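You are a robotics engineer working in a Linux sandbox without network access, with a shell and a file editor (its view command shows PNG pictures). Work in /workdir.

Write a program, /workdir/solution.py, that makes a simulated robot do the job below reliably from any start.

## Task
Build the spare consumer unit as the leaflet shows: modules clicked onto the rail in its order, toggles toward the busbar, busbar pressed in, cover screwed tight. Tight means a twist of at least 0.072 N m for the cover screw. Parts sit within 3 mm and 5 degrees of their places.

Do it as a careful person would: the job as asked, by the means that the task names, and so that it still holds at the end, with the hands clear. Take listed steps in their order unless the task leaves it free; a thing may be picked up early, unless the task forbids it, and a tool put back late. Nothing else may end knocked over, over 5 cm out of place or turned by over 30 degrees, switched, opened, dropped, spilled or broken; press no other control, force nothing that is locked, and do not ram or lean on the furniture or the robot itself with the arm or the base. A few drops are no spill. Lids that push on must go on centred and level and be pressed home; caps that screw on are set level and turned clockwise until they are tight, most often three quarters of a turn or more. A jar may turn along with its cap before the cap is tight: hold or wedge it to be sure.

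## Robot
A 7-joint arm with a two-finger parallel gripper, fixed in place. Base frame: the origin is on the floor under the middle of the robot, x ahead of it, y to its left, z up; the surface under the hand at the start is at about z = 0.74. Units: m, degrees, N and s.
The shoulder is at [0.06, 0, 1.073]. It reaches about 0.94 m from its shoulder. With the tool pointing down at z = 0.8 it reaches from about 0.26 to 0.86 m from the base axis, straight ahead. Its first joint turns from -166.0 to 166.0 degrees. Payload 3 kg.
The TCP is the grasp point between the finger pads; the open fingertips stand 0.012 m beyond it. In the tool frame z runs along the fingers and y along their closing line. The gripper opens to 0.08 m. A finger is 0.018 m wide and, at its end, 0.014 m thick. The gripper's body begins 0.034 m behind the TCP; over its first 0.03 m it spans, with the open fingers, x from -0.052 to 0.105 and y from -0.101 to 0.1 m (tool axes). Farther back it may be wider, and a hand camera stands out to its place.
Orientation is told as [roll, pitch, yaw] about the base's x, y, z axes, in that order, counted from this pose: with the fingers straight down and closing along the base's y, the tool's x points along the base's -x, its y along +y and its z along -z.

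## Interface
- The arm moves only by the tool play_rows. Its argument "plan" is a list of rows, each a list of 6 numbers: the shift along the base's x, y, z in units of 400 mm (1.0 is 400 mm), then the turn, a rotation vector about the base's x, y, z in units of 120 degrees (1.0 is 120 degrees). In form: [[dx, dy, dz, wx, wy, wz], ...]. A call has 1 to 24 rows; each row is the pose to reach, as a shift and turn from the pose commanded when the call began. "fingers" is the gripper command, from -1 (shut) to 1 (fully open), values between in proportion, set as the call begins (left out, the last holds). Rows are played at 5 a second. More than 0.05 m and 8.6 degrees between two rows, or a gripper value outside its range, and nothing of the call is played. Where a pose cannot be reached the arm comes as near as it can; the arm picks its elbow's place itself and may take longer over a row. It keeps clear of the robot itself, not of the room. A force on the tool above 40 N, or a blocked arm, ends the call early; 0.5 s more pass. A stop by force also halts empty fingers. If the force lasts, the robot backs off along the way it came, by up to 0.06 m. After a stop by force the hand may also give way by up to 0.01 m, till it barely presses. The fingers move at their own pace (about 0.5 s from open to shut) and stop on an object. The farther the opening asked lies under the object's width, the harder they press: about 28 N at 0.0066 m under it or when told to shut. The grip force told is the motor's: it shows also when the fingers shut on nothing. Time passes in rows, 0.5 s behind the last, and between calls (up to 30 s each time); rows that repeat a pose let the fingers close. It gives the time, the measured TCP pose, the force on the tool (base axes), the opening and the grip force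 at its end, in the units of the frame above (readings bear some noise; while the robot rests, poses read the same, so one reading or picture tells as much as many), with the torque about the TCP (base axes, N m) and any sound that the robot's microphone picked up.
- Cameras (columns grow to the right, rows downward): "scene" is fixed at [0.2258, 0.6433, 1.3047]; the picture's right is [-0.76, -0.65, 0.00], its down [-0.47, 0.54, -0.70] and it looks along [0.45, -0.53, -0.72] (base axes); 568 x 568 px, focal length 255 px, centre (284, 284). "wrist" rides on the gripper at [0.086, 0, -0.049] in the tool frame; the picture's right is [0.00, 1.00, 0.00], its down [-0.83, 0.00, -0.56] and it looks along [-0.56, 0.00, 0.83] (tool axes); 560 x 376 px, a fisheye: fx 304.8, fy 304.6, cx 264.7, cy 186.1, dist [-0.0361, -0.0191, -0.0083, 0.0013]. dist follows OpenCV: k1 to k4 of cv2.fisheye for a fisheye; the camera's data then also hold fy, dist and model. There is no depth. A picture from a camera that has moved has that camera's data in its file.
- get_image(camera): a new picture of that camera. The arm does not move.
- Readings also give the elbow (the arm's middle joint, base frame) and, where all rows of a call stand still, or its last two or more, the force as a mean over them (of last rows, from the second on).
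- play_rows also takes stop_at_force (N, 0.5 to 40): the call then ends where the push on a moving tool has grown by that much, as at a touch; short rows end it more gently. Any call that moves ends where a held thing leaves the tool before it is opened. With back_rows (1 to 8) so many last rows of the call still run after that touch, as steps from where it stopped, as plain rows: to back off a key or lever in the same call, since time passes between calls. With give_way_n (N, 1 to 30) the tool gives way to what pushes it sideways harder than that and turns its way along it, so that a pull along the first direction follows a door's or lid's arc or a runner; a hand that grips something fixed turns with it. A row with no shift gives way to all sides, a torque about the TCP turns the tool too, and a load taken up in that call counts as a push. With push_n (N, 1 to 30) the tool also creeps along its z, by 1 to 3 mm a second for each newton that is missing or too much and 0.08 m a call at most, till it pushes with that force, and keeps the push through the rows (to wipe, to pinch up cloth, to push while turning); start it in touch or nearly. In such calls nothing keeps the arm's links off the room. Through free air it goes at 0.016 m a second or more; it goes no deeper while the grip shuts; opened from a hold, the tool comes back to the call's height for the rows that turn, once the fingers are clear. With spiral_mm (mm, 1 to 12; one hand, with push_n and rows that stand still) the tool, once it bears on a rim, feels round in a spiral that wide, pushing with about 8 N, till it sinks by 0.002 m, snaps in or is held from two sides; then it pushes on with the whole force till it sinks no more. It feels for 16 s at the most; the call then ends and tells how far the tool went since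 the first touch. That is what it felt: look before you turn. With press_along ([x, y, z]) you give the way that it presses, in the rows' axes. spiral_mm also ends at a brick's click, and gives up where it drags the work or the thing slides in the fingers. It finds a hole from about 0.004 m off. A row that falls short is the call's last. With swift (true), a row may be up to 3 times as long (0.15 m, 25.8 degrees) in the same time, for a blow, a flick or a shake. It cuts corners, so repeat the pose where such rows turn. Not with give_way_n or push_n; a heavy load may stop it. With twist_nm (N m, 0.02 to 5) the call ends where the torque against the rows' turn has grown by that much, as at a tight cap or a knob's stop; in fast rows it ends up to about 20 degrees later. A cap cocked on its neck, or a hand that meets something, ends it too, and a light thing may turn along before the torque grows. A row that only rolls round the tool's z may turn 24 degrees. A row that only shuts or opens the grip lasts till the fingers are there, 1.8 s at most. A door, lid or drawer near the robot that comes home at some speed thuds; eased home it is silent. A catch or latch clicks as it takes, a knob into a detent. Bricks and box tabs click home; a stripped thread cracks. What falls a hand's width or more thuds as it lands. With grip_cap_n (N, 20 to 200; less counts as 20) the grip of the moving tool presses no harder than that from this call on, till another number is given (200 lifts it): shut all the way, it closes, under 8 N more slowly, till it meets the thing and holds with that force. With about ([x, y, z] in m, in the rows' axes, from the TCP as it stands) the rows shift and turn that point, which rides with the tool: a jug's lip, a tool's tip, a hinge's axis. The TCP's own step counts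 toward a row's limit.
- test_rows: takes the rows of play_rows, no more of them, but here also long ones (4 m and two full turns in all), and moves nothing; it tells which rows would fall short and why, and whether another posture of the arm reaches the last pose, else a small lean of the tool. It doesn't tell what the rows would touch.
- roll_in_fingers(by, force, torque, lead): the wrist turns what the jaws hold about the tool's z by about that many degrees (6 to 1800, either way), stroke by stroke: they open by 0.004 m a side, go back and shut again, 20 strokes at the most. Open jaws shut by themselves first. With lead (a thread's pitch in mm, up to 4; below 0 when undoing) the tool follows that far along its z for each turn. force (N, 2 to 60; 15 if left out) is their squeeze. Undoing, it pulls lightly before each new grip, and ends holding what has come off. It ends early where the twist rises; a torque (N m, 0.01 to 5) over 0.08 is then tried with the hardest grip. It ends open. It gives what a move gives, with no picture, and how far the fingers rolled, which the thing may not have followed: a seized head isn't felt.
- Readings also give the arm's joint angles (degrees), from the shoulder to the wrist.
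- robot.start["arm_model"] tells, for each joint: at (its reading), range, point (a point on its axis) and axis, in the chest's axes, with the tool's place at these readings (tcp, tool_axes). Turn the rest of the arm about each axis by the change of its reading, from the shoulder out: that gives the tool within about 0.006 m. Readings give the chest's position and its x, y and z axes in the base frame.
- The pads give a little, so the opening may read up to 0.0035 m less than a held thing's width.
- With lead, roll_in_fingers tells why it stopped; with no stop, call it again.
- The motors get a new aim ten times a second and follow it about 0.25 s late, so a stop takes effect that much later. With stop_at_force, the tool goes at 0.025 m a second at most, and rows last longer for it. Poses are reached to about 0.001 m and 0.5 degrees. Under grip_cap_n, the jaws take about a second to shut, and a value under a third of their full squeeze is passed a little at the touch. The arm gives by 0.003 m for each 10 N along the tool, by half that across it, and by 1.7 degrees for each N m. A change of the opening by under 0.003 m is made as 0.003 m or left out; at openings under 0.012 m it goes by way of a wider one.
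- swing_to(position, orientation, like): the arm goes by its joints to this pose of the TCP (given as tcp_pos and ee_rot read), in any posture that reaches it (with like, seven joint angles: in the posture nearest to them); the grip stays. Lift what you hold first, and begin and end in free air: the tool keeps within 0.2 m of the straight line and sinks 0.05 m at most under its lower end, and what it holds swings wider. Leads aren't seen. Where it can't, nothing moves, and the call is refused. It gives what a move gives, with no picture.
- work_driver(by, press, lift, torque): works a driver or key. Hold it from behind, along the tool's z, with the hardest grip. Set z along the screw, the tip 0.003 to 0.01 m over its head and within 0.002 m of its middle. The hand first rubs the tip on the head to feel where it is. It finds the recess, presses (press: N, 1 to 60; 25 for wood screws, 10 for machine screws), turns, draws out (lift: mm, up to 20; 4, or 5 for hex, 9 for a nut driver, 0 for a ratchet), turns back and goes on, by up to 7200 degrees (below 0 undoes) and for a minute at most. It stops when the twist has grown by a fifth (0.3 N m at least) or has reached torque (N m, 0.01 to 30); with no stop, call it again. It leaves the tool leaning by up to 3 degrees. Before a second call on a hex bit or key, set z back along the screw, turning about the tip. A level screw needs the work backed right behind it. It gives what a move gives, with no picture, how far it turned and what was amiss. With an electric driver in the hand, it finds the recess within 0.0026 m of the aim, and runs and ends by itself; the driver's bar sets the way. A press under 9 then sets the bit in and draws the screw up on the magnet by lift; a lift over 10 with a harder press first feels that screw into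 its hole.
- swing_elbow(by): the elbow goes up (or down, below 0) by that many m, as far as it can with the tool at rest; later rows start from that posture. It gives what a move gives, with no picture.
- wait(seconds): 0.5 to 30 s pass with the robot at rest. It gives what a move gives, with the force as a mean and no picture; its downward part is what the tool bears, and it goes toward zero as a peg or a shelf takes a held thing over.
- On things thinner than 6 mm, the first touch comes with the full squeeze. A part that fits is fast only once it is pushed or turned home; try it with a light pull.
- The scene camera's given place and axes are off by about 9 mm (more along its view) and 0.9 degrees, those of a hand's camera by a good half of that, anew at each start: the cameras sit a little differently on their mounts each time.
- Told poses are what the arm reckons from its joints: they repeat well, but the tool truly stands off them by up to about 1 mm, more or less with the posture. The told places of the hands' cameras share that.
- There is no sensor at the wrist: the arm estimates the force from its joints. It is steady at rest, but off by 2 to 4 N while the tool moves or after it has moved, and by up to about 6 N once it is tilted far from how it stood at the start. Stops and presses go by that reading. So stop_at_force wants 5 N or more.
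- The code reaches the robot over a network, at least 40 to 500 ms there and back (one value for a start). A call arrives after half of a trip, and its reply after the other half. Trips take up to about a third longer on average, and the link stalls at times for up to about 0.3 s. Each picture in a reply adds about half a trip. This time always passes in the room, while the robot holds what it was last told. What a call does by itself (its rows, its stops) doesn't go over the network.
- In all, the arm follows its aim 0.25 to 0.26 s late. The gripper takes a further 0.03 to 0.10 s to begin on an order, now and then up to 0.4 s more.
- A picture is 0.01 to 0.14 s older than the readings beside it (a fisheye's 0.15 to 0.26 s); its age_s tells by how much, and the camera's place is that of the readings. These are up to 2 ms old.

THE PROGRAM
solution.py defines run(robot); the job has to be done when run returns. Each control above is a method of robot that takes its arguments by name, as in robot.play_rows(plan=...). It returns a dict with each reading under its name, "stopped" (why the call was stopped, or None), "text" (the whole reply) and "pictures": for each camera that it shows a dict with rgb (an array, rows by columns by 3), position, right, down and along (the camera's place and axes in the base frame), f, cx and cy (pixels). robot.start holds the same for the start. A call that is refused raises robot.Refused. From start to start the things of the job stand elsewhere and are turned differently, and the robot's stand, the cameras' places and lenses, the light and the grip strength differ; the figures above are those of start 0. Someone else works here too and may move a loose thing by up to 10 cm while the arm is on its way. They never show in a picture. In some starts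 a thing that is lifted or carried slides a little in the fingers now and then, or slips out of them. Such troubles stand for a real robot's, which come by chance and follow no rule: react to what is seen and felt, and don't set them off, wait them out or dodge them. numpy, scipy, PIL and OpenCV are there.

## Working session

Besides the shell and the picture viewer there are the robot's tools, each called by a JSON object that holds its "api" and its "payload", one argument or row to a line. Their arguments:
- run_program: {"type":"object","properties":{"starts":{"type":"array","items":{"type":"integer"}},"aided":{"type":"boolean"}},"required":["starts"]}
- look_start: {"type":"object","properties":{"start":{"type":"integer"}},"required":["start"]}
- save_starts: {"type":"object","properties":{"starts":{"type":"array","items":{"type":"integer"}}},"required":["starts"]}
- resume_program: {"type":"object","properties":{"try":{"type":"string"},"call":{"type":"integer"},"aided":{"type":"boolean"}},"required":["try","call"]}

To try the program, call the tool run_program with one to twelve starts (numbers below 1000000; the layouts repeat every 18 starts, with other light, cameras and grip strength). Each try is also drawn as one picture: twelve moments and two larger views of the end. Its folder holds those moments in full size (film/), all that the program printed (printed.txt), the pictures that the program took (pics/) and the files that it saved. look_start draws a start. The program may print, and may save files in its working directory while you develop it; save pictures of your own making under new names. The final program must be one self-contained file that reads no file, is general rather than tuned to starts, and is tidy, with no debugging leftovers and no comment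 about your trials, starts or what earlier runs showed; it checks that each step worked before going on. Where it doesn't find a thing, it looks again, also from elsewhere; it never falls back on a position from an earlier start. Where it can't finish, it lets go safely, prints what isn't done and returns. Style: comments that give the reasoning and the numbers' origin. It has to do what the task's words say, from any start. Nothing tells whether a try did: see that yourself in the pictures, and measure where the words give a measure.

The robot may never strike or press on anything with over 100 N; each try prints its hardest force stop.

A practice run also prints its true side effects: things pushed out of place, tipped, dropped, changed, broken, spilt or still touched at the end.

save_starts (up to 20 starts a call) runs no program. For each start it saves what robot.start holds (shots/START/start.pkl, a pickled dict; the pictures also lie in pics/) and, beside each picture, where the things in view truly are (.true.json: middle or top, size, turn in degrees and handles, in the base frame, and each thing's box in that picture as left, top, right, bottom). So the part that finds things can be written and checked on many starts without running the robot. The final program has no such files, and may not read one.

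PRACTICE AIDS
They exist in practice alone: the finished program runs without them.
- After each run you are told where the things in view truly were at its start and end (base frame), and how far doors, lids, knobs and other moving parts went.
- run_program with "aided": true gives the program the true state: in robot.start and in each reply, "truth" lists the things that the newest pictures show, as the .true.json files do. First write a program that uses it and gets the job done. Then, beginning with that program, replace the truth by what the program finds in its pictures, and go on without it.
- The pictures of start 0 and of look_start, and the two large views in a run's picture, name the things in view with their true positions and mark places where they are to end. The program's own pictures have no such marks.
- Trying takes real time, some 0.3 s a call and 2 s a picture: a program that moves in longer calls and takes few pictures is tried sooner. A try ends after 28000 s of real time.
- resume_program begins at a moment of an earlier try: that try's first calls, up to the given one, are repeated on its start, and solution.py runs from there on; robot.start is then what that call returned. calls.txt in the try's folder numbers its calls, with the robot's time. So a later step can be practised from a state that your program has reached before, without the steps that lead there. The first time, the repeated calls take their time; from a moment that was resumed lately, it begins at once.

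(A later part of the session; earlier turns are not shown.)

```bash
cd /workdir; cat src/d_find.py
```

```text
# ---------------------------------------------------------------------------- finding things

def blobs(mask, smallest):
    count, labels, stats, _ = cv2.connectedComponentsWithStats(np.uint8(mask))
    return [np.argwhere(labels == k)[:, ::-1] for k in range(1, count) if stats[k, 4] >= smallest]


def find_base(view):
    """The unit's base in one picture, or None. Its green and its blue terminal strip lie
    108 mm apart, which makes a guess of each such pair; the edges then decide."""
    board_top = 0.74 - BENCH  # the task gives the bench's height roughly
    spots = {paint: [view.on_level(b, board_top + 0.014).mean(0) for b in blobs(view.paints[paint] > 127, 25)]
             for paint in ("green", "blue")}
    best, best_share = None, 0.45
    for green, blue in itertools.product(spots["green"], spots["blue"]):
        if abs(np.linalg.norm(green - blue) - 0.108) > 0.025:
            continue
        for skew in (0, -5, 5):
            base = Thing("base", BASE, pose((*(green + blue)[:2] / 2, board_top))
                         @ turn(Z, bearing(green - blue) - 90 + skew) @ shift(x=-0.056))
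            slide(base, [view], (), grid(0.021, 0.0015))
            share = fit([base], [view], reaches=(5, 4, 3, 2, 1.5), give=LEVEL)
            if share > best_share and view.sees(carry(base.pose, BASE.edges)).mean() > 0.6:
                best, best_share = base, share
    return best


def colour_match(thing, views, others):
    """How well the pictures show the thing's paints. Each paint counts alike, so that a
    small toggle of the wrong colour spoils the match."""
    found = {}
    for view in views:
        points, paints = view.faces(thing, others)
        for paint in set(paints) & set(view.paints):
            pixels = view.project(points[paints == paint])
            found.setdefault(paint, []).extend(view.paint(paint, pixels))
    means = [np.mean(values) for values in found.values()]
    return float(np.exp(np.log(np.add(means, 0.01)).mean())) if means else 0.0


def best_views(thing, views, others, count):
    """The views that show the most of the thing, from nearest."""
    def worth(view):
        seen = view.sees(carry(thing.pose, thing.shape.skin[::5]), others).mean()
        return seen ** 2 / np.linalg.norm(view.pose[:3, 3] - thing.middle) ** 2
    return sorted(views, key=worth, reverse=True)[:count]


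def lowered(shape, rotation):
    """The shape, turned so, as it rests on level ground with its middle over the origin."""
    x, y, _ = carry(rotation, shape.middle)
    return shift(-x, -y, -carry(rotation, shape.edges)[:, 2].min()) @ rotation


def ground_under(point, frame):
    """The height of the board or of the bench at a point, in the board frame."""
    local = carry(inverse(frame), point)
    return np.where((local[..., :2] > BOARD.low[:2]).all(-1) & (local[..., :2] < BOARD.high[:2]).all(-1), 0.0, BENCH)


class Plan:
    """The pictures thrown onto level planes over a part of the board frame. On the plane
    of a thing's top face all of them agree about its paint; elsewhere they smear."""

    def __init__(self, views, frame, area, cell, hiders=()):
        self.views, self.frame, self.cell, self.hiders = views, frame, cell, hiders
        self.cells = np.stack(np.meshgrid(np.arange(*area[:2], cell), np.arange(*area[2:], cell),
                                          [0.0], indexing="ij"), -1)[:, :, 0]
        self.cells[..., 2] = ground_under(carry(frame, self.cells), frame)
        self.sights = {}

    def level(self, paint, height):
        if height not in self.sights:
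            points = carry(self.frame, self.cells.reshape(-1, 3) + height * Z)
            self.sights[height] = []
            for view in self.views:
                steepness = unit(view.pose[:3, 3] - points)[:, 2]
                seen = np.flatnonzero(view.sees(points, self.hiders))
                self.sights[height].append((view, np.int32(seen), np.float32(view.project(points[seen])),
                                            np.float16(steepness[seen] ** 4)))
        total, weights = np.zeros((2, self.cells[..., 0].size), np.float32)
        for view, seen, pixels, weight in self.sights[height]:
            total[seen] += weight * view.paint(paint, pixels)
            weights[seen] += weight
        return (total / (weights + 0.05)).reshape(self.cells.shape[:2])

    def guesses(self, shape, rest, taken, count):
        """The likeliest poses for a shape that rests so: where its top faces are filled
        with their paints and the rim around them is not."""
        spots = grid(shape.radius + 3 * self.cell, self.cell)
        size = int(np.sqrt(len(spots)))
        eye = Z * 20.0  # far enough for the rays to be parallel
        rays = unit(spots - eye)
        depth = shape.depth(carry(inverse(rest), eye), rays @ rest[:3, :3])
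        tops = eye + rays * (np.minimum(depth, 21)[:, None] + 0.05 * MM)
        paints = shape.paint_at(carry(inverse(rest), tops))
        heights = np.round(tops[:, 2] / (4 * self.cell)) * 4 * self.cell
        layers = []
        for paint, height in sorted(set(zip(paints, heights))):
            face = np.float32((paints == paint) & (heights == height)).reshape(size, size)
            if paint in self.views[0].paints and face.sum() > 3:
                rim = cv2.dilate(face, np.ones((5, 5))) * (paints != paint).reshape(size, size)
                layers.append(((face / face.sum() - 0.7 * rim / max(rim.sum(), 1)), np.sqrt(face.sum()),
                               self.level(paint, height)))
        yaws = np.arange(0, 360, 10)
        merit = np.zeros((len(yaws), *self.cells.shape[:2]), np.float32)
        for k, yaw in enumerate(yaws):
            spin = cv2.getRotationMatrix2D((size // 2, size // 2), float(yaw), 1)
            for kernel, weight, level in layers:
                merit[k] += weight * cv2.filter2D(level, -1, cv2.warpAffine(kernel, spin, (size, size)),
                                                  borderType=cv2.BORDER_CONSTANT)
        merit /= sum(weight for _, weight, _ in layers)
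        merit[:, taken] = -1
        found = []
        for _ in range(count):
            k, i, j = np.unravel_index(merit.argmax(), merit.shape)
            found.append((merit[k, i, j], self.frame @ pose(self.cells[i, j]) @ turn(Z, yaws[k]) @ rest))
            near = np.linalg.norm(self.cells - self.cells[i, j], axis=2) < 0.6 * shape.radius
            merit[(np.abs(wrap(yaws - yaws[k])) <= 40)[:, None, None] & near] = -1
        return found


def soak(thing, views, others):
    """Moves a thing until its faces lie within the patches of their paints. That is
    coarser than fitting edges, but draws it in from much further off."""
    probes = np.diag([0.0005] * 3 + [0.01] * 3)
    for _ in range(2):
        parts = []
        for view in views:
            points, paints = view.faces(thing, others)
            parts += [(view, view.distances(paint), carry(inverse(thing.pose), points[paints == paint][::3]))
                      for paint in set(paints) & set(view.paints)]
        if not parts:
            return

        def misses(step):
            where = nudged(thing.pose, step, thing.middle)
            return np.concatenate([v.sample(far, v.project(carry(where, p))) for v, far, p in parts])

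        for _ in range(6):
            miss = misses(np.zeros(6))
            slope = np.stack([misses(p) - misses(-p) for p in probes], 1) / 2
            weighted = slope.T / (1 + miss / 3)
            step = np.linalg.solve(weighted @ slope + 0.05 * np.eye(6), -weighted @ miss)
            thing.pose = nudged(thing.pose, 1.5 * probes @ step, thing.middle)


def measure(thing, views, others, frame):
    """Fits a thing that is about in place. It is taken to lie flat on the ground unless
    another pose fits clearly better. Gives a merit: 0.3 to 0.8 for a true fit."""
    views = best_views(thing, views, others, 5)
    reaches = (6, 4, 3, 2, 1.5)
    local = inverse(frame) @ thing.pose
    spot = pose((*carry(local, thing.shape.middle)[:2], ground_under(thing.middle, frame)))

    def weigh(trial, give):
        share = fit([trial], views, others, reaches, give)
        points = carry(trial.pose, trial.shape.skin)
        sunk = carry(inverse(frame), points)[:, 2] - ground_under(points, frame) < -3 * MM
        return share * colour_match(trial, views, others) * (sunk.mean() < 0.02)

    merit = weigh(thing, FREE)
    for rotation in thing.shape.rests:
        spin = local[:3, :3] @ rotation[:3, :3].T
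        if spin[2, 2] > 0.94:
            flat = thing.placed(frame @ spot @ turn(Z, bearing(spin[:, 0])) @ lowered(thing.shape, rotation))
            flat_merit = weigh(flat, RESTING)
            points = carry(flat.pose, flat.shape.skin)
            nothing_to_lean_on = np.ptp(ground_under(points, frame)) == 0 and all(
                o.shape.distance(carry(inverse(o.pose), points[points[:, 2] > points[:, 2].min() + 2 * MM])).min() > 1.5 * MM
                for o in others if np.linalg.norm(o.middle - flat.middle) < o.shape.radius + flat.shape.radius)
            if flat_merit > (0.6 if nothing_to_lean_on else 0.9) * merit:
                thing.pose, merit = flat.pose, flat_merit
    return merit


def overlap(thing, others):
    """Whether a thing would reach more than about 3 mm into any of the others."""
    def enters(a, b):
        core = a.shape.skin[::3] - 2 * MM * a.shape.normals[::3]
        return b.shape.distance(carry(inverse(b.pose) @ a.pose, core)).min() < -1.5 * MM

    return any(np.linalg.norm(o.middle - thing.middle) < o.shape.radius + thing.shape.radius
               and (enters(thing, o) or enters(o, thing)) for o in others)


def find(thing, plan, others):
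    """The best fit of a thing among a plan's guesses: (merit, pose)."""
    taken = Relief(others, plan.frame).under(plan.cells) > 20 * MM
    guesses = [g for rotation in thing.shape.rests
               for g in plan.guesses(thing.shape, lowered(thing.shape, rotation), taken, 8)]
    guesses = [thing.placed(where) for _, where in sorted(guesses, key=lambda g: -g[0])]
    raised = [o for o in others if o.shape is not BOARD]
    guesses = list(itertools.islice((g for g in guesses if not overlap(g, raised)), 6))
    fits = [(0.0, None)]

    def weigh(guess):
        merit = measure(guess, plan.views, others, plan.frame)
        fits.append((merit * (not overlap(guess, others)), guess.pose))

    for guess in guesses:
        guess = guess.placed(guess.pose)
        slide(guess, best_views(guess, plan.views, others, 4), others, grid(0.008, 0.001))
        weigh(guess)
    if max(merit for merit, _ in fits) < 0.4:  # it may lean on something
        for guess, roll in itertools.product(guesses[:3], (0, -45, 45, -90, 90)):
            length = guess.pose[:3, np.argmax(thing.shape.high - thing.shape.low)]
            guess = guess.placed(nudged(guess.pose, np.r_[0, 0, 0, np.radians(roll) * length], guess.middle))
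            soak(guess, best_views(guess, plan.views, others, 5), others)
            weigh(guess)
    return max(fits, key=lambda f: f[0])


def find_leaflet(views, others, frame):
    """The leaflet leans back on its stand behind the board; the hand has to keep off it."""
    best = (0.0, None)
    views = best_views(Thing("leaflet", LEAFLET, frame @ shift(x=0.15) @ LEAFLET.rests[0]), views, others, 4)
    shifts = grid(1, 1 / 15, 0.04 * frame[:3, 0], 0.045 * frame[:3, 1])
    for yaw, y in itertools.product(range(-8, 9, 4), (-0.09, 0, 0.09)):
        leaflet = Thing("leaflet", LEAFLET, frame @ shift(0.145, y, BENCH) @ turn(Z, yaw) @ LEAFLET.rests[0])
        slide(leaflet, views, others, shifts)
        share = fit([leaflet], views, others, (10, 6, 4, 2, 1.5), RESTING)
        best = max(best, (share * colour_match(leaflet, views, others), leaflet.pose), key=lambda f: f[0])
    return best


def find_specks(views, things, frame, area):
    """Spots where a screw may lie, the likeliest first. Board and bench are warm in colour
    and steel is not, so a screw is a small hollow in the ratio of red to blue."""
    def disc(size):
        return cv2.getStructuringElement(cv2.MORPH_ELLIPSE, (size, size))

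    cell = 1.5 * MM
    cells = np.stack(np.meshgrid(np.arange(*area[:2], cell), np.arange(*area[2:], cell), [0.0], indexing="ij"), -1)[:, :, 0]
    cells[..., 2] = Relief([Thing("board", BOARD, frame)], frame).under(cells) + 4 * MM
    points = carry(frame, cells)
    total, weights = np.zeros((2, *cells.shape[:2]), np.float32)
    for view in views:
        seen = view.sees(points.reshape(-1, 3), things).reshape(total.shape)
        seen, pixels = cv2.erode(np.uint8(seen), disc(3)) > 0, view.project(points)
        warmth = cv2.GaussianBlur(view.sample(view.warmth, pixels), (0, 0), 0.8)
        filled = cv2.dilate(np.where(seen, warmth, np.float32(-9)), disc(11))
        filled = cv2.erode(np.where(seen, filled, np.float32(9)), disc(11))
        toward = view.pose[:3, 3] - points
        weight = seen * (0.25 * toward[..., 2] / (toward ** 2).sum(-1)) ** 2
        total += weight * np.sqrt(view.paint("steel", pixels) * np.clip((filled - warmth) / 0.2, 0, 1))
        weights += weight
    merit = cv2.GaussianBlur((total / (weights + 0.15)) ** 2, (0, 0), 1.5)
    specks = []
    while merit.max() > 0.25 and len(specks) < 8:
        specks.append(points[np.unravel_index(merit.argmax(), merit.shape)])
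        merit[np.linalg.norm(points - specks[-1], axis=2) < 0.015] = 0
    return specks
```

```bash
cd /workdir; cat src/e_plan.py
```

```text
# ---------------------------------------------------------------------------- room for the hand

class Relief:
    """The height of the highest thing over each square mm of the board frame. What is
    clear of it can also come straight down to there and leave straight up."""

    CORNER, SIZE = np.array([-0.4, -0.75]), np.array([900, 1500])

    def __init__(self, things, frame):
        self.frame = frame
        heights = np.full(self.SIZE, BENCH, np.float32)
        boxes = [carry(inverse(frame) @ thing.pose, list(itertools.product(*hull)))
                 for thing in things for hull in thing.shape.hulls]
        for corners in sorted(boxes, key=lambda c: c[:, 2].max()):
            footprint = cv2.convexHull(np.int32((corners[:, :2] - self.CORNER)[:, ::-1] / MM * 16))
            cv2.fillConvexPoly(heights, footprint, float(corners[:, 2].max()), shift=4)
        self.widened = {0: heights}

    def widen(self, margin):
        if margin not in self.widened:
            disc = cv2.getStructuringElement(cv2.MORPH_ELLIPSE, (2 * margin + 1,) * 2)
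            self.widened[margin] = cv2.dilate(self.widened[0], disc)
        return self.widened[margin]

    def under(self, points, margin=0):
        """The greatest height within a margin (mm) of each point of the board frame."""
        cells = np.clip((points[..., :2] - self.CORNER) / MM + 0.5, 0, self.SIZE - 1).astype(np.int32)
        return self.widen(margin)[cells[..., 0], cells[..., 1]]

    def clearance(self, poses, points, margin):
        """For each pose: how high over all things a cloud of points stays that rides on it."""
        local = np.float32(inverse(self.frame) @ np.reshape(poses, (-1, 4, 4)))
        spots = np.float32(points) @ local[:, :3, :3].transpose(0, 2, 1) + local[:, None, :3, 3]
        return (spots[..., 2] - self.under(spots, margin)).min(1)


def swept(profile, ys, step):
    """Points round a profile in the tool's x and z, at each of the ys (mm)."""
    profile = np.array(profile, float)
    ring = np.vstack([np.linspace(a, b, int(np.ceil(np.linalg.norm(b - a) / step)), endpoint=False)
                      for a, b in zip(profile, np.roll(profile, -1, 0))])
    return np.array([(x, y, z) for x, z in ring for y in ys]) * MM


# The hand, from the task's figures: its tapered body, the camera's cube on its stalk, the
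# box on the other side, and the wrist.
FINGERTIP = 12.3 * MM
HAND = np.vstack([
    swept([(-24, -34), (24, -34), (32, -70), (32, -104), (-32, -104), (-32, -70)], np.linspace(-101, 101, 27), 9),
    swept([(70, -52), (84, -43), (100, -52), (107, -64), (100, -85), (30, -105), (30, -85)], np.linspace(-21, 21, 6), 9),
    swept([(-53, -45), (-28, -45), (-28, -104), (-53, -104)], np.linspace(-21, 21, 6), 9),
    swept([(-48, -104), (48, -104), (55, -260), (-55, -260)], np.linspace(-45, 45, 7), 16)])
FINGER = np.vstack([swept([(-9, 12.3), (9, 12.3), (9, -6), (-9, -6)], np.linspace(0, 14, 6), 3),
                    swept([(-10.5, -6), (10.5, -6), (10.5, -20), (-10.5, -20)], (0, 7, 14, 17, 20), 4),
                    swept([(-10.5, -20), (10.5, -20), (10.5, -36), (-10.5, -36)], (5, 12, 19, 23, 27), 4)])
# The forearm and the joints behind the wrist are taken as a row of balls.
BALL = 0.075 * unit(np.array(list(itertools.product((-1, -0.5, 0, 0.5, 1), (-1, -0.5, 0, 0.5, 1), (-1, -0.2)))))


def fingers(opening):
    one = FINGER + opening / 2 * Y
    return np.vstack([one, one * (1, -1, 1)])


def arm_ease(joints, relief, tools):
    """Joints.solve's ease, but -1 also where the forearm would meet something."""
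    angles, ease = joints.solve(tools)
    points = carry(inverse(relief.frame), joints.forward(np.radians(angles))[2])
    elbow, wrist = points[:, 3], points[:, 5]
    balls = np.stack([wrist + (elbow - wrist) * part for part in (0, 0.2, 0.4)], 1)[:, :, None] + BALL
    return np.where((balls[..., 2] > relief.under(balls, 15)).all((1, 2)), ease, -1.0)


# ---------------------------------------------------------------------------- grips

# tool: the tool's pose in the part's frame; room: how far each finger stands off before it
# shuts; cost: how much less sure the grip is than the part's best one; mounts: whether the
# part can be put in its place with it.
Grip = collections.namedtuple("Grip", "tool width room cost mounts")


def both_ways(at, down, closing, width, room, cost, mounts=False):
    """The two grips with the TCP at a point and the fingers along down (mm)."""
    return [Grip(pose(np.array(at) * MM, np.column_stack([np.cross(y, down), y, down])),
                 width * MM, room * MM, cost, mounts) for y in (closing, -closing)]


def sin_cos(degrees):
    return np.sin(np.radians(degrees)), np.cos(np.radians(degrees))


def module_grips(shape):
    """A module is longer than the jaws open, so it is mostly taken by the ends of its nose.
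    Leaning fingers turn a lying module upright, or reach a far one."""
    half = float(shape.high[1] / MM)
    grips = []
    for lean in (0, 12, 24, 35, 45, 55, 65, 75, 90):
        s, c = sin_cos(lean)
        height = 44.1 + 2 + 12.3 * c + 9 * s  # the finger's lowest corner clears the shoulder
        insets = [0] * (lean < 50) + [half] * (lean > 20) + [half - 8] * (lean > 20 and half > 12)
        for side, inset in itertools.product(BOTH if lean else (1,), insets):
            # The fingers are wider than a module, so they keep 2 mm away from its neighbour.
            grips += both_ways((0, -side * inset + 2 * (lean < 20), height), (0, side * s, -c), X, 44.8, 6,
                               0.3 * (inset == half), mounts=lean < 20)
    for lean in (0, -20, 20, -35, 35, -50, 50):  # by the nose's sides, to move it only
        s, c = sin_cos(lean)
        grips += both_ways((0, 0, 56), (s, 0, -c), Y, 2 * half, 5, 0.3)
    for side, lean in itertools.product(BOTH, (0, -20, 20)):  # lying, from notch to nose
        s, c = sin_cos(lean)
        grips += both_ways((4, -side * (half - 1), 36.6), (s, side * c, 0), Z, 62.8, 5, 0.5)
    return grips


def busbar_grips():
    """By the ends of its tab. The fingers' end faces just clear the bar, and when they lean,
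    the ground that it lies on; a lean of about 45 degrees brings it from lying to upright."""
    grips = []
    for lean, side in itertools.product((0, 15, 35, 40, 45, 50, 65, 78, 90), BOTH):
        s, c = sin_cos(lean)
        x = 3.5 - 9 * c if lean > 20 else 0
        z = 17.3 + (9 * s if x - 9 * c > -4.2 else (x + 4.2) * s / c)
        grips += both_ways((side * (x - 12.3 * s), 0, z + 12.3 * c), (side * s, 0, -c), Y, 27.8, 6, 0, mounts=lean < 55)
    # Lying, from its back to its prongs' tips, to move it only.
    for side, lean, y in itertools.product(BOTH, (0, -30, 30), (0, -27, 27, -45, 45)):
        s, c = sin_cos(lean)
        width = 16.8 if y else 25.8
        grips += both_ways((side * (3.5 - 12.3 * c - 9 * abs(s)), y - 12.3 * s, width / 2), (side * c, s, 0), Z,
                           width, 5, 1 + abs(y) / 40 + abs(lean) / 10)
    return grips


def cover_grips():
    return [grip for side, lean in itertools.product(BOTH, (0, -15, 15)) for s, c in [sin_cos(lean)]
            for grip in both_ways((46 * side, 0, 40.2 + 12.3 * c + 9 * abs(s)), (0, s, -c), X, 11.4, 8,
                                  abs(lean) / 10, mounts=True)]


class Part(Thing):
    """A loose thing with its grips and its place in the unit (board frame). It is the same
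    again when turned about its z by any of spins."""

    def __init__(self, name, shape, place=None, grips=(), spins=(0,)):
        super().__init__(name, shape)
        self.place, self.grips, self.spins = place, list(grips), spins
        self.mounted, self.failures = False, collections.Counter()
        # True fits have merits from 0.35 up, false ones up to 0.1; the driver's shape is rough.
        self.least_merit = 0.12 if shape is DRIVER else 0.2


Move = collections.namedtuple("Move", "part start grip goal final cost")


class Planner:
    """Finds the cheapest way to bring a part to its place, by one grip or by way of
    free places on the bench where it is put down and taken anew."""

    def __init__(self, joints, part, others, frame):
        self.joints, self.part, self.frame = joints, part, frame
        self.relief = Relief(others, frame)

    def costs(self, poses):
        """For each of the part's poses and each grip: its cost, or infinity."""
        relief, grips = self.relief, self.part.grips
        tools = np.reshape(poses, (-1, 1, 4, 4)) @ np.array([grip.tool for grip in grips])
        tilt = np.degrees(np.arccos(np.clip(-tools[..., 2, 2], -1, 1)))
        costs = np.where((tilt < 76) & (np.abs(tools[..., 2, 1]) < 0.4), (tilt / 50) ** 2, np.inf)
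        for k, grip in enumerate(grips):
            tips = fingers(grip.width + 2 * grip.room)
            # Cloud, margin beside it (mm) and under it, and the cost of having less.
            for cloud, beside, below, cost in ((tips, 1, 0.2 * MM, np.inf), (HAND, 5, 1.5 * MM, np.inf),
                                               (tips, 5, 0, 1), (HAND, 15, 6 * MM, 1)):
                live = np.flatnonzero(np.isfinite(costs[:, k]))
                costs[live, k] += np.where(relief.clearance(tools[live, k], cloud, beside) > below, 0, cost)
            costs[:, k] += grip.cost + 2 * self.part.failures[id(grip)]
        live = np.isfinite(costs)
        if live.any():
            parts = np.array_split(tools[live], 1 + live.sum() // 1000)
            ease = np.concatenate([arm_ease(self.joints, relief, part) for part in parts])
            costs[live] += np.where(ease > 4, np.maximum(0, 20 - ease) ** 2 / 50, np.inf)
        return costs

    def free_places(self, specks, keep_off=None):
        """Resting poses on the roomiest flat spots of board and bench that the arm reaches
        well, away from where screws may lie and from a point that is to be cleared."""
        relief, shape = self.relief, self.part.shape
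        spots = grid(0.6, 0.01)
        x0, x1, y0, y1 = BENCH_TOP
        inside = np.minimum.reduce([spots[:, 0] - x0, x1 - spots[:, 0], spots[:, 1] - y0, y1 - spots[:, 1]])
        reach = np.linalg.norm((carry(self.frame, spots) - self.joints.points[0])[:, :2], axis=1)
        spots = spots[(inside > 0.05) & (reach > 0.33) & (reach < 0.74)]
        for point, radius in [(speck, shape.radius) for speck in specks] + [(keep_off, 0.17)] * (keep_off is not None):
            spots = spots[np.linalg.norm((carry(self.frame, spots) - point)[:, :2], axis=1) > radius]
        spots[:, 2] = ground_under(carry(self.frame, spots), self.frame)
        # Roomy is far from the things that stand high, and from any step.
        cells = np.int32((spots[:, :2] - relief.CORNER) / MM).T
        heights = relief.widen(0)
        to_high, to_step = (cv2.distanceTransform(np.uint8(free), cv2.DIST_L2, 3)[cells[0], cells[1]] for free in
                            (heights < 25 * MM, relief.widen(1) == heights))
        roominess = np.where(to_step > 14, np.minimum(to_high, 130) + 2 * np.minimum(to_step, 50), -1)
        places = []
        for _ in range(16):
            best = roominess.argmax()
            if roominess[best] < 0:
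                break
            roominess[np.linalg.norm(spots - spots[best], axis=1) < 0.06] = -1
            for rotation, yaw in itertools.product(shape.rests, range(0, 360, 30)):
                place = pose(spots[best]) @ turn(Z, yaw) @ lowered(shape, rotation)
                points = carry(place, shape.skin[::2])
                level = spots[best, 2]
                if relief.under(points, 5).max() < level + MM and relief.under(points).min() > level - MM \
                        and points[:, 0].min() > x0 + 0.01 and np.abs(points[:, 1]).max() < y1 - 0.01:
                    places.append(self.frame @ place)
        return places

    def first_move(self, stops=(), park=False):
        """The first move of the cheapest way to the part's place, or None; with park, it
        has to end on one of the stops. Each putting down costs 3, each metre carried to it 2."""
        part = self.part
        starts = [part.pose @ turn(Z, spin) for spin in part.spins]
        taking = self.costs(starts)
        if not np.isfinite(taking).any():
            return None
        places = [self.frame @ part.place, *stops]
        costs = self.costs(places)
        costs[0, [not grip.mounts for grip in part.grips]] = np.inf
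        away = np.array([np.linalg.norm(place[:3, 3] - starts[0][:3, 3]) for place in places])
        left = np.r_[0, np.full(len(stops), 50 if park else np.inf)]
        for _ in range(3):
            by_grip = (costs + left[:, None]).min(0)
            left = np.minimum(left, (costs + by_grip).min(1) + 3 + 2 * away)
        left[0] = np.inf if park else 0
        total = taking[:, None] + (costs + left[:, None])
        start, place, grip = np.unravel_index(total.argmin(), total.shape)
        if np.isfinite(total.min()):
            return Move(part, starts[start], part.grips[grip], places[place], bool(place == 0), total.min())
        return None


def next_move(joints, part, things, frame, specks):
    """The next move that brings a part nearer to being mounted: of the part itself, or
    else of one of the fewest loose neighbours without which there is room to take it."""
    def planner(mover, gone=()):
        return Planner(joints, mover, [t for t in things if t is not mover and t not in gone], frame)

    def best(planner):
        direct = planner.first_move()
        if direct and direct.cost < 3:  # no way by a stop costs less
            return direct
        return planner.first_move(planner.free_places(specks))

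    move = best(planner(part))
    if move:
        return move
    near = sorted((t for t in things if t is not part and isinstance(t, Part) and t.grips and not t.mounted
                   and t.shape.radius > 0.04), key=lambda t: np.linalg.norm(t.middle - part.middle))[:5]
    for gone in itertools.chain(*(itertools.combinations(near, count) for count in (1, 2, 3, 4))):
        if best(planner(part, gone)):
            for mover in map(planner, gone):
                move = mover.first_move(mover.free_places(specks, part.middle), park=True)
                if move:
                    return move
    raise Trouble(f"there is no way to take the {part.name}")
```

```bash
cd /workdir; cat src/f_bench.py
```

```text
# ---------------------------------------------------------------------------- the bench

# The leaflet's row from right to left, which is also the order of its steps: name, units
# of width, and the paints of nose and toggle.
ROW = [("main switch", 2, "white", "red"), ("safety switch", 2, "grey", "black"),
       ("green breaker", 1, "green", "black"), ("red breaker", 1, "red", "black"),
       *[("blue breaker", 1, "blue", "black")] * 2, *[("yellow breaker", 1, "yellow", "black")] * 2,
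       ("blank module", 1, "black", None)]

# Views that cover the board and the bench beside it, from sides that see between the
# modules: x and y of the target, distance, heading and dip.
SURVEY = [(-0.08, -0.36, 0.3, 0, 80), (-0.1, -0.18, 0.3, 0, 85), (-0.12, 0, 0.28, 0, 85),
          (-0.1, 0.16, 0.28, 0, 85), (-0.04, 0.3, 0.3, 0, 80), (-0.02, 0.38, 0.3, 40, 70),
          (0.03, 0.27, 0.27, 90, 65), (-0.16, 0.05, 0.25, 90, 70), (-0.16, -0.2, 0.25, -70, 70),
          (0.1, -0.3, 0.25, -70, 80), (0.16, -0.07, 0.35, 0, 50)]


class Bench:
    """What is known of the things on the bench, and the looking that finds it out."""

    def __init__(self, arm):
        self.arm, self.mount = arm, Mount()
        picture = arm.robot.start["pictures"]["wrist"]
        self.camera = inverse(arm.pose) @ View(picture, arm.pose, arm.opening, self.mount).told
        self.base, self.board = Thing("base", BASE), Thing("board", BOARD)
        self.leaflet = Thing("leaflet", LEAFLET)
        self.modules, edge = [], -5.5 * PITCH
        for name, units, nose, toggle in ROW:
            shape = module_shape(units, nose, toggle)
            self.modules.append(Part(name, shape, shift(0, edge + units * PITCH / 2, SEAT), module_grips(shape)))
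            edge += units * PITCH
        self.busbar = Part("busbar", BUSBAR, shift(-0.0355, PITCH / 2, 0.0418), busbar_grips(), spins=(0, 180))
        self.cover = Part("cover", COVER, shift(z=POST_TOP - 0.0337), cover_grips(), spins=(0, 180))
        self.driver = Part("screwdriver", DRIVER)
        # Large and coloured things first: each that is found rules out guesses for the rest.
        self.loose = [self.cover, self.driver, *self.modules[2:8], *self.modules[:2], self.modules[8], self.busbar]
        self.specks = []
        self.held, self.in_hand = None, None

    def things(self, *but):
        """All that has a known place outside the hand."""
        return [t for t in (self.base, self.board, self.leaflet, *self.loose)
                if t.pose is not None and t is not self.held and t not in but]

    @property
    def frame(self):
        return self.base.pose

    @property
    def heading(self):
        return bearing(self.frame[:3, 0])

    def at(self, x=0.0, y=0.0, z=0.0):
        """A point of the board frame."""
        return carry(self.frame, (x, y, z))

    def cloud(self):
        """Points on all that rides on the tool."""
        load = [carry(self.in_hand, self.held.shape.skin[::2])] if self.held else []
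        return np.vstack([HAND, fingers(self.arm.opening), *load])

    def travel(self, goal):
        """Goes to a pose by the lowest route that is clear and within reach. Low, because
        a thing that slips from the fingers should not fall far."""
        arm = self.arm
        if self.frame is None:
            return arm.move(*arm.route(goal, 0), step=0.045)
        relief, cloud = Relief(self.things(), self.frame), self.cloud()
        # What has not been found yet may stand as high as a module on its end.
        lowest = 0.12 if any(part.pose is None for part in self.loose) else 0.06
        # Only a goal near the gap in the last joint's range may be reached from either side.
        ways = (False, True)[:1 + (abs(arm.joints.roll_for(goal) - arm.joints.limits[6].mean()) > 150)]
        if abs(arm.reply["joint angles"][2]) > 50:  # the elbow has swung out
            arm.call("swing_elbow", by=0.3)
        for other_way, height in itertools.product(ways, lowest + np.array([0, 3, 6, 9, 13, 18, 25]) / 100):
            route = arm.route(goal, self.frame[2, 3] + height, other_way)
            across = [route[0]] + [m for a, b in zip(route, route[1:-1]) for m in arm.line(a, b, 0.02)]
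            if relief.clearance(across, cloud, 8).min() > 0.012 and arm.reaches(route):
                return arm.move(*route, step=0.03 if self.held else 0.045)
        raise NoWay("the arm has no clear way there")

    def snap(self):
        picture = self.arm.listen(self.arm.robot.get_image(camera="wrist"))["pictures"]["wrist"]
        return View(picture, self.arm.pose, self.arm.opening, self.mount)

    def tool_to_see(self, target, distance, yaw, dip):
        """The tool's pose from which the camera looks at the target along a heading,
        dipped by so many degrees under the horizontal."""
        own_dip = np.degrees(np.arcsin(self.camera[2, 2]))
        tool = tool_pose((0, 0, 0), yaw, dip - own_dip)
        camera = tool @ self.camera
        return pose(target - distance * camera[:3, 2] - camera[:3, 3]) @ tool

    def look(self, target, distance, yaw, dip):
        """A picture from as near to the asked side as the arm has room and reaches with ease."""
        wishes = sorted(itertools.product((0, -15, 15, -30, 30, -50, 50, -75, 75, -110, 110, -145, 145),
                                          (0, -8, -16, -24, -32), (0, 30, 70)),
                        key=lambda w: abs(w[0]) + 2 * abs(w[1]) + w[2])
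        tools = np.array([self.tool_to_see(target, distance + far * MM, yaw + a, max(40, dip + b))
                          for a, b, far in wishes])
        if self.frame is None:
            ease = self.arm.joints.solve(tools)[1]
        else:
            relief = Relief(self.things(), self.frame)
            ease = np.where(relief.clearance(tools, self.cloud(), 15) > 0.015,
                            arm_ease(self.arm.joints, relief, tools), -1)
        for _ in range(4):
            best = np.argmax(np.minimum(ease, 10))
            if ease[best] < 2:
                break
            try:
                self.travel(tools[best])
                return self.snap()
            except NoWay:
                ease[[abs(a - wishes[best][0]) < 25 for a, _, _ in wishes]] = -1
        raise NoWay("the arm has no room to look")

    def find_board(self):
        """Looks down from high up, first where the hand stands and then further round."""
        ahead = bearing(self.arm.pose[:3, 3])
        for swing in (0, 35, -35, -70, 70, -105, 105):
            azimuth = np.clip(ahead + swing, -120, 120)
            base = find_base(self.look(carry(turn(Z, azimuth), (0.6, 0, 0.75)), 0.42, azimuth, 72))
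            if base:
                self.base.pose = base.pose
                return
        raise Trouble("the unit's base is nowhere to be seen")

    def calibrate(self):
        """The base is fixed, so views of it from all round tell both where it is and how
        the camera sits: turning the hand shows the offset across the tool, tilting it the
        offset along the tool. Each view differs little enough from the last to be matched."""
        sightings = []
        for yaw, dip, distance in ((0, 80, 0.27), (0, 48, 0.24), (45, 66, 0.24), (90, 56, 0.22),
                                   (100, 88, 0.24), (150, 80, 0.25), (-60, 60, 0.24)):
            view = self.look(self.at(z=0.02), distance, self.heading + yaw, dip)
            # First the base alone is laid into the new picture; its edges found there
            # are then within the joint fit's reach.
            seen = self.base.placed(self.frame)
            slide(seen, [view], (), grid(0.012, 0.001, *view.pose[:3, :2].T))
            fit([seen], [view], reaches=(5, 4, 3, 2, 1.5))
            sightings.append((view, inverse(view.pose) @ seen.pose))
            self._solve_mount(sightings)
        views = [view for view, _ in sightings]
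        if fit([self.base], views, reaches=(2, 1.5, 1.5), give=LEVEL, mount=self.mount) < 0.5:
            raise Trouble("the pictures of the base don't agree")
        # The base's lit faces tell how the camera renders white.
        whites = np.vstack([view.sample(view.rgb, view.project(points[paints == "white"]))
                            for view in views for points, paints in [view.faces(self.base, ())]])
        whites = whites[whites.max(1) < 248]
        self.mount.white = np.median(whites / whites[:, 1:2], 0) * np.percentile(whites[:, 1], 80)
        self.board.pose = self.frame
        return views

    def _solve_mount(self, sightings):
        corners = np.array(list(itertools.product(*zip(BASE.low, BASE.high))))

        def misses(x):
            self.mount.error = x[:6]
            self.base.pose = pose(x[6:9]) @ turn(Z, x[9])
            apart = [carry(view.pose @ seen, corners) - carry(self.frame, corners) for view, seen in sightings]
            return np.r_[np.ravel(apart) / MM, x[:6] / MOUNT_SPREAD]

        start = np.r_[self.mount.error, self.frame[:3, 3], self.heading]
        misses(least_squares(misses, start, loss="soft_l1", x_scale="jac").x)

    def survey(self):
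        return [self.look(self.at(x, y), distance, self.heading + yaw, dip) for x, y, distance, yaw, dip in SURVEY]

    def get_to_know(self):
        """Finds the board, calibrates the camera and finds all that lies about."""
        self.find_board()
        close = self.calibrate()
        views = self.survey()
        # The long board fixes the heading better than the base alone can.
        fit([self.base, self.board], close + views, reaches=(5, 4, 3, 2, 1.5, 1.5), give=LEVEL, mount=self.mount)
        self.leaflet.pose = find_leaflet(views, self.things(), self.frame)[1]
        self.seek(views, (-0.28, 0.2, -0.52, 0.52))
        self.specks = find_specks(views + close, self.things(), self.frame, (-0.24, 0.16, -0.52, 0.52))

    def seek(self, views, area):
        """Tries to find in these views whatever has no known place."""
        plan = Plan(views, self.frame, area, 0.003)
        for part in self.loose:
            if part.pose is None:
                merit, where = find(part, plan, self.things())
                if merit > part.least_merit:
                    part.pose = where

    def review(self, views):
        """Checks the loose things that the views show well; gives those that are gone."""
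        gone = []
        for part in self.loose:
            if part.pose is None or part.mounted or part is self.held:
                continue
            others = self.things(part)
            points = carry(part.pose, part.shape.skin[::3])
            if max(view.sees(points, others).mean() for view in views) > 0.7:
                trial = part.placed(part.pose)
                if measure(trial, views, others, self.frame) < part.least_merit:
                    gone.append(part)
                elif gap(trial.pose, part.pose)[0] > 2 * MM:
                    part.pose = trial.pose
        return gone

    def search(self, part, last_seen):
        """Looks for a part that isn't where it was: round that spot first, then everywhere."""
        part.pose = None
        x, y, _ = carry(inverse(self.frame), last_seen)
        for attempt in range(3):
            if attempt == 0:
                area = (x - 0.17, x + 0.17, y - 0.17, y + 0.17)
                views = [self.look(self.at(x + dx, y + dy), 0.28, self.heading + yaw, 78) for dx, dy, yaw in
                         ((-0.05, 0, 0), (0, -0.06, -60), (0.04, 0, 0), (0, 0.06, 70))]
            else:
                area = (-0.26, 0.3, -0.61, 0.61)
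                views = self.survey() + [self.look(self.at(dx, 0.48 * side), 0.3, self.heading + 50 * side * attempt, 70)
                                         for side in BOTH for dx in (-0.12, 0.08)]
            for other in self.review(views):
                other.pose = None
            self.seek(views, area)
            if part.pose is not None:
                return
        raise Trouble(f"the {part.name} is nowhere to be seen")

    def locate(self, part, yaw):
        """Makes sure of a part and its neighbours in a fresh view, which it gives."""
        for _ in range(3):
            if part.pose is None:
                self.search(part, self.at())
            view = self.look(part.middle, 0.23, yaw, 72)
            for missed in self.review([view]):
                if missed.pose is not None:
                    self.search(missed, missed.middle)
                    view = None
            if view:
                return view
        raise Trouble(f"the things round the {part.name} are unclear")
```

```bash
cd /workdir; cat src/g_hand.py src/h_job.py
```

```text
# ---------------------------------------------------------------------------- taking and putting

TOUCH = 6        # N; the force reading drifts by up to 4 N while the arm moves
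# How far a held thing may be off in the tool's frame: the pads centre it and square it up.
HELD = np.array([0.004, 0.0003, 0.004, 0.01, 0.1, 0.01])


def squared_up(in_hand, planned):
    """A part's pose in the tool's frame once the pads have centred it and turned its faces
    parallel to them, which leaves only its shifts along them and its turn between them."""
    error = in_hand @ inverse(planned)
    return shift(error[0, 3], 0, error[2, 3]) @ turn(Y, np.degrees(rotation_between(planned, in_hand)[1])) @ planned


class Hand:
    """Takes parts, carries them and puts them down."""

    def __init__(self, bench):
        self.bench, self.arm = bench, bench.arm
        self.move, self.seen = None, None

    def tool_for(self, where):
        """The tool's pose that puts the held part there."""
        return where @ inverse(self.bench.in_hand)

    @property
    def held_pose(self):
        return self.arm.pose @ self.bench.in_hand

    def holds(self):
        """The pads give by up to 3.5 mm."""
        return -3.5 * MM < self.arm.opening - self.move.grip.width < 2 * MM

    def check_hold(self):
        if not self.holds():
            raise Trouble(f"the {self.bench.held.name} is not in the fingers")

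    def feel(self, goal, force=TOUCH, step=0.003):
        """Goes toward a pose until the tool touches something; tells whether it did."""
        stopped = self.arm.play(self.arm.line(self.arm.aim, goal, step), stop_at_force=force)
        self.arm.aim = self.arm.pose
        if self.bench.held:
            self.check_hold()
        return bool(stopped)

    def rise(self, height):
        self.arm.move(shift(z=height) @ self.arm.aim, step=0.015)

    def fetch(self, part):
        """Ends with the part in a grip in which it can be mounted."""
        bench, mover, view = self.bench, part, None
        for _ in range(20):
            if view is None:
                view = bench.locate(mover, bearing(part.middle) if part.pose is not None else bench.heading)
            move = next_move(self.arm.joints, part, bench.things(), bench.frame, bench.specks)
            if move.part is not mover:
                mover, view = move.part, None
            elif self.take(move, view):
                if move.final:
                    return
                self.put(move.goal)
                mover, view = part, None
        raise Trouble(f"the {part.name} can't be brought into a good grip")

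    def take(self, move, view):
        """Takes the part, unless a last look from just above shows that the plan is stale."""
        bench, arm, part, grip = self.bench, self.arm, move.part, move.grip
        part.pose, self.move = move.start, move
        arm.grip(grip.width + 2 * grip.room)
        bench.travel(shift(z=0.05) @ part.pose @ grip.tool)
        if measure(part, [view, bench.snap()], bench.things(part), bench.frame) < part.least_merit:
            raise Trouble(f"the {part.name} has moved")
        metres, degrees = gap(part.pose, move.start)
        if metres > 3 * MM or degrees > 4:
            return False
        tool = part.pose @ grip.tool
        arm.move(shift(z=0.04) @ tool)
        if self.feel(tool, TOUCH + 2, 0.005):
            raise Trouble(f"the fingers met something on their way to the {part.name}")
        arm.settle(tool)
        arm.grip(0)
        if not self.holds():
            raise Trouble(f"the fingers missed the {part.name}")
        bench.held, bench.in_hand = part, inverse(arm.pose) @ part.pose
        bench.in_hand = squared_up(bench.in_hand, inverse(grip.tool))
        self.seen = self.sighting(bench.in_hand)
        if self.seen is None:
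            self.let_go()
            raise Trouble(f"the {part.name} isn't in the fingers as planned")
        self.rise(0.03)
        self.check_hold()
        return True

    def sighting(self, guess):
        """The held part's pose in the tool's frame as a new picture shows it, or None."""
        bench = self.bench
        view, others, tool = bench.snap(), bench.things(), self.arm.pose
        fits = []
        for tilt in (0, 0, -6, 6, -14, 14, -25, 25):
            trial = bench.held.placed(tool @ turn(Y, tilt) @ guess)
            if fits:  # it isn't where it was
                slide(trial, [view], others, grid(0.012, 0.001, tool[:3, 0], tool[:3, 2]))
            share = fit([trial], [view], others, (8, 6, 4, 3, 2, 2), HELD, tool[:3, :3])
            fits.append((share, inverse(tool) @ trial.pose))
            if fits[0][0] > 0.5:
                break
        merit, seen = max(fits, key=lambda f: f[0])
        self.merit = merit
        return seen if merit > 0.3 else None

    def inspect(self):
        """Looks whether the part has slid in the fingers. From so near, a fit is off by up to
        2 mm along the line of sight, but by the same each time: only its change counts."""
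        bench = self.bench
        self.check_hold()
        seen = self.sighting(self.seen)
        if seen is None:
            raise Trouble(f"it is unclear how the {bench.held.name} sits in the fingers")
        corners = np.array(list(itertools.product(*zip(bench.held.shape.low, bench.held.shape.high))))
        self.slid = np.linalg.norm(carry(seen, corners) - carry(self.seen, corners), axis=1).mean()
        if self.slid > 1.5 * MM:
            bench.in_hand, self.seen = seen @ inverse(self.seen) @ bench.in_hand, seen

    def press(self, most):
        """Presses straight down from a touch until something snaps, then eases off. The arm
        springs sideways under load, so the aim gives way to the side force that this makes."""
        arm = self.arm
        snaps, zero = arm.heard["snap"], arm.force
        for depth in [4, 2.5] + [1.5] * 10:
            aside = np.clip((arm.force - zero)[:2], -5, 5) * 0.2 * MM
            arm.play([shift(*aside, -depth * MM) @ arm.aim] * 2)
            if arm.heard["snap"] > snaps or arm.force[2] > most:
                break
        arm.play([arm.pose] * 2)
        return arm.heard["snap"] > snaps

    def poke(self, point, yaw, most):
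        """Presses on a point from above with the shut fingers; tells whether that made a snap."""
        tool = tool_pose(point + FINGERTIP * Z, yaw)
        self.arm.grip(0)
        self.bench.travel(shift(z=0.02) @ tool)
        if not self.feel(shift(z=-0.004) @ tool, step=0.002):
            raise Trouble("the fingers found nothing to press on")
        snapped = self.press(most)
        self.rise(0.02)
        return snapped

    def let_go(self):
        part = self.bench.held
        part.pose = self.held_pose
        self.arm.grip(self.move.grip.width + 2 * self.move.grip.room)
        self.bench.held = None
        self.rise(0.05)

    def put(self, where, inspect=True):
        """Sets the held part down on a free place."""
        self.bench.travel(shift(z=0.03) @ self.tool_for(where))
        if inspect:
            self.inspect()
        tool = self.tool_for(where)
        self.arm.move(shift(z=0.028) @ tool)
        self.feel(shift(z=-0.005) @ tool)
        self.let_go()

    def free(self):
        """After trouble: ends with empty fingers well above the bench. A part that is still
        held is set down; one that has slipped out is looked for."""
        bench, arm, move = self.bench, self.arm, self.move
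        arm.aim = arm.pose
        if move:
            move.part.failures[id(move.grip)] += 1
        if bench.held and self.holds():
            planner = Planner(arm.joints, bench.held, bench.things(), bench.frame)
            places = [move.start] + planner.free_places(bench.specks)
            costs = planner.costs(places)[:, [grip is move.grip for grip in bench.held.grips]]
            try:
                self.put(places[costs.argmin()], inspect=False)
            except Trouble:
                arm.aim = arm.pose
                if bench.held and self.holds():
                    self.feel(shift(z=bench.frame[2, 3] + BENCH - arm.pose[2, 3]) @ arm.pose, step=0.005)
                    self.let_go()
        lost, last_seen = bench.held, bench.held and bench.held.placed(self.held_pose).middle
        bench.held = self.move = None
        if move and not lost and arm.opening < move.grip.width + move.grip.room:
            arm.grip(move.grip.width + 2 * move.grip.room)
        arm.play(arm.line(arm.aim, shift(z=max(0, bench.frame[2, 3] + 0.14 - arm.aim[2, 3])) @ arm.aim, 0.015))
        arm.aim = arm.pose
        if lost:
            bench.search(lost, last_seen)


# ---------------------------------------------------------------------------- the job

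class Job:
    """The leaflet's steps."""

    def __init__(self, hand):
        self.hand, self.bench, self.arm = hand, hand.bench, hand.arm
        self.snapped_at = [np.zeros(3)]

    def place(self, part, x=0.0, y=0.0, z=0.0):
        """A part's place, shifted by so many mm. A clicked module is drawn to its true place,
        which shows by how much the arm's reckoning is off there."""
        off = np.median(self.snapped_at, 0) * (1, 1, 0)
        return self.bench.frame @ pose(off + np.array([x, y, z]) * MM) @ part.place

    def height_over_place(self):
        return (self.hand.held_pose[2, 3] - self.place(self.bench.held)[2, 3]) / MM

    def attempt(self, step, *arguments):
        """Tries a step until it has worked; after trouble the hand is freed and looks anew."""
        for tries_left in reversed(range(6)):
            try:
                return step(*arguments)
            except Trouble:
                self.hand.free()
                if not tries_left:
                    raise

    def mount_module(self, module):
        hand, bench, arm = self.hand, self.bench, self.arm

        def tool(*offset):
            return hand.tool_for(self.place(module, *offset))

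        hand.fetch(module)
        pops = arm.heard["pop"]
        bench.travel(tool(0, 3, 80))
        hand.inspect()
        # Brushing a neighbour pops it off the rail. So the module comes down 3 mm beside it,
        # closes up just above the rail's end stops, and tries from the far side inward.
        arm.move(tool(0, 3, 78))
        if hand.feel(tool(0, 3, 14), step=0.005):
            raise Trouble(f"the {module.name} met something on its way to the rail")
        first = 0.4 if module is bench.modules[-1] else 1.0
        for x, y in ((0, 0), (0, -0.6), (-1, 0), (1, 0), (0, -1.2), (0, 0.8), (-1, -0.8), (1, -0.8), (-2, 0), (2, 0)):
            arm.settle(tool(x, first + y, 13))
            hand.feel(tool(x, first + y, -3), step=0.002)
            if self.height_over_place() < 3.5 and hand.press(30):
                break
        else:
            raise Trouble(f"the {module.name} doesn't click onto the rail")
        self.snapped_at.append((inverse(bench.frame) @ hand.held_pose)[:3, 3] - module.place[:3, 3])
        hand.let_go()
        module.pose, module.mounted = bench.frame @ module.place, True
        if arm.heard["pop"] > pops:
            self.press_modules()

    def press_modules(self):
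        """Presses on each mounted module, for one of them has been heard to pop off."""
        for module in reversed(self.bench.modules):
            if module.mounted:
                # Clear of the toggle; the shut fingers are 18 mm wide along the rail.
                self.hand.poke(carry(self.place(module), (0.009, 0, 0.068)), self.bench.heading + 90, 28)

    def mount_busbar(self):
        hand, bench, arm, busbar = self.hand, self.bench, self.arm, self.bench.busbar

        def tool(*offset):
            return hand.tool_for(self.place(busbar, *offset))

        hand.fetch(busbar)
        bench.travel(tool(0, 0, 42))
        hand.inspect()
        arm.move(tool(0, 0, 14))
        # The prongs have 0.7 mm to spare in the modules' slot, and are 8.8 mm long.
        for x in (0, -0.8, 0.8, -1.6, 1.6, -2.4, 2.4, -3.2, 3.2):
            arm.settle(tool(x, 0, 12))
            hand.feel(tool(x, 0, -2), step=0.002)
            if self.height_over_place() < 6:
                break
        else:
            raise Trouble("the busbar's prongs don't find their slot")
        snaps = arm.heard["snap"]
        hand.let_go()
        busbar.pose = self.place(busbar)
        hand.poke(carry(busbar.pose, (0, 0, 0.0258)), bench.heading, 35)
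        if arm.heard["snap"] == snaps:
            raise Trouble("the busbar doesn't snap in")
        busbar.mounted = True

    def mount_cover(self):
        hand, bench, arm, cover = self.hand, self.bench, self.arm, self.bench.cover

        def tool(*offset):
            return hand.tool_for(self.place(cover, *offset))

        hand.fetch(cover)
        bench.travel(tool(0, 0, 58))
        hand.inspect()
        arm.move(tool(0, 0, 56))
        hand.feel(tool(0, 0, 10), step=0.004)
        bench.snap()
        for x, y in sorted(itertools.product((0, -0.7, 0.7, -1.4, 1.4), repeat=2), key=lambda o: np.hypot(*o)):
            arm.settle(tool(x, y, 9))
            hand.feel(tool(x, y, -4), step=0.002)
            if self.height_over_place() < 3:
                break
        else:
            raise Trouble("the cover doesn't go on")
        hand.press(20)
        hand.let_go()
        cover.mounted = True
```

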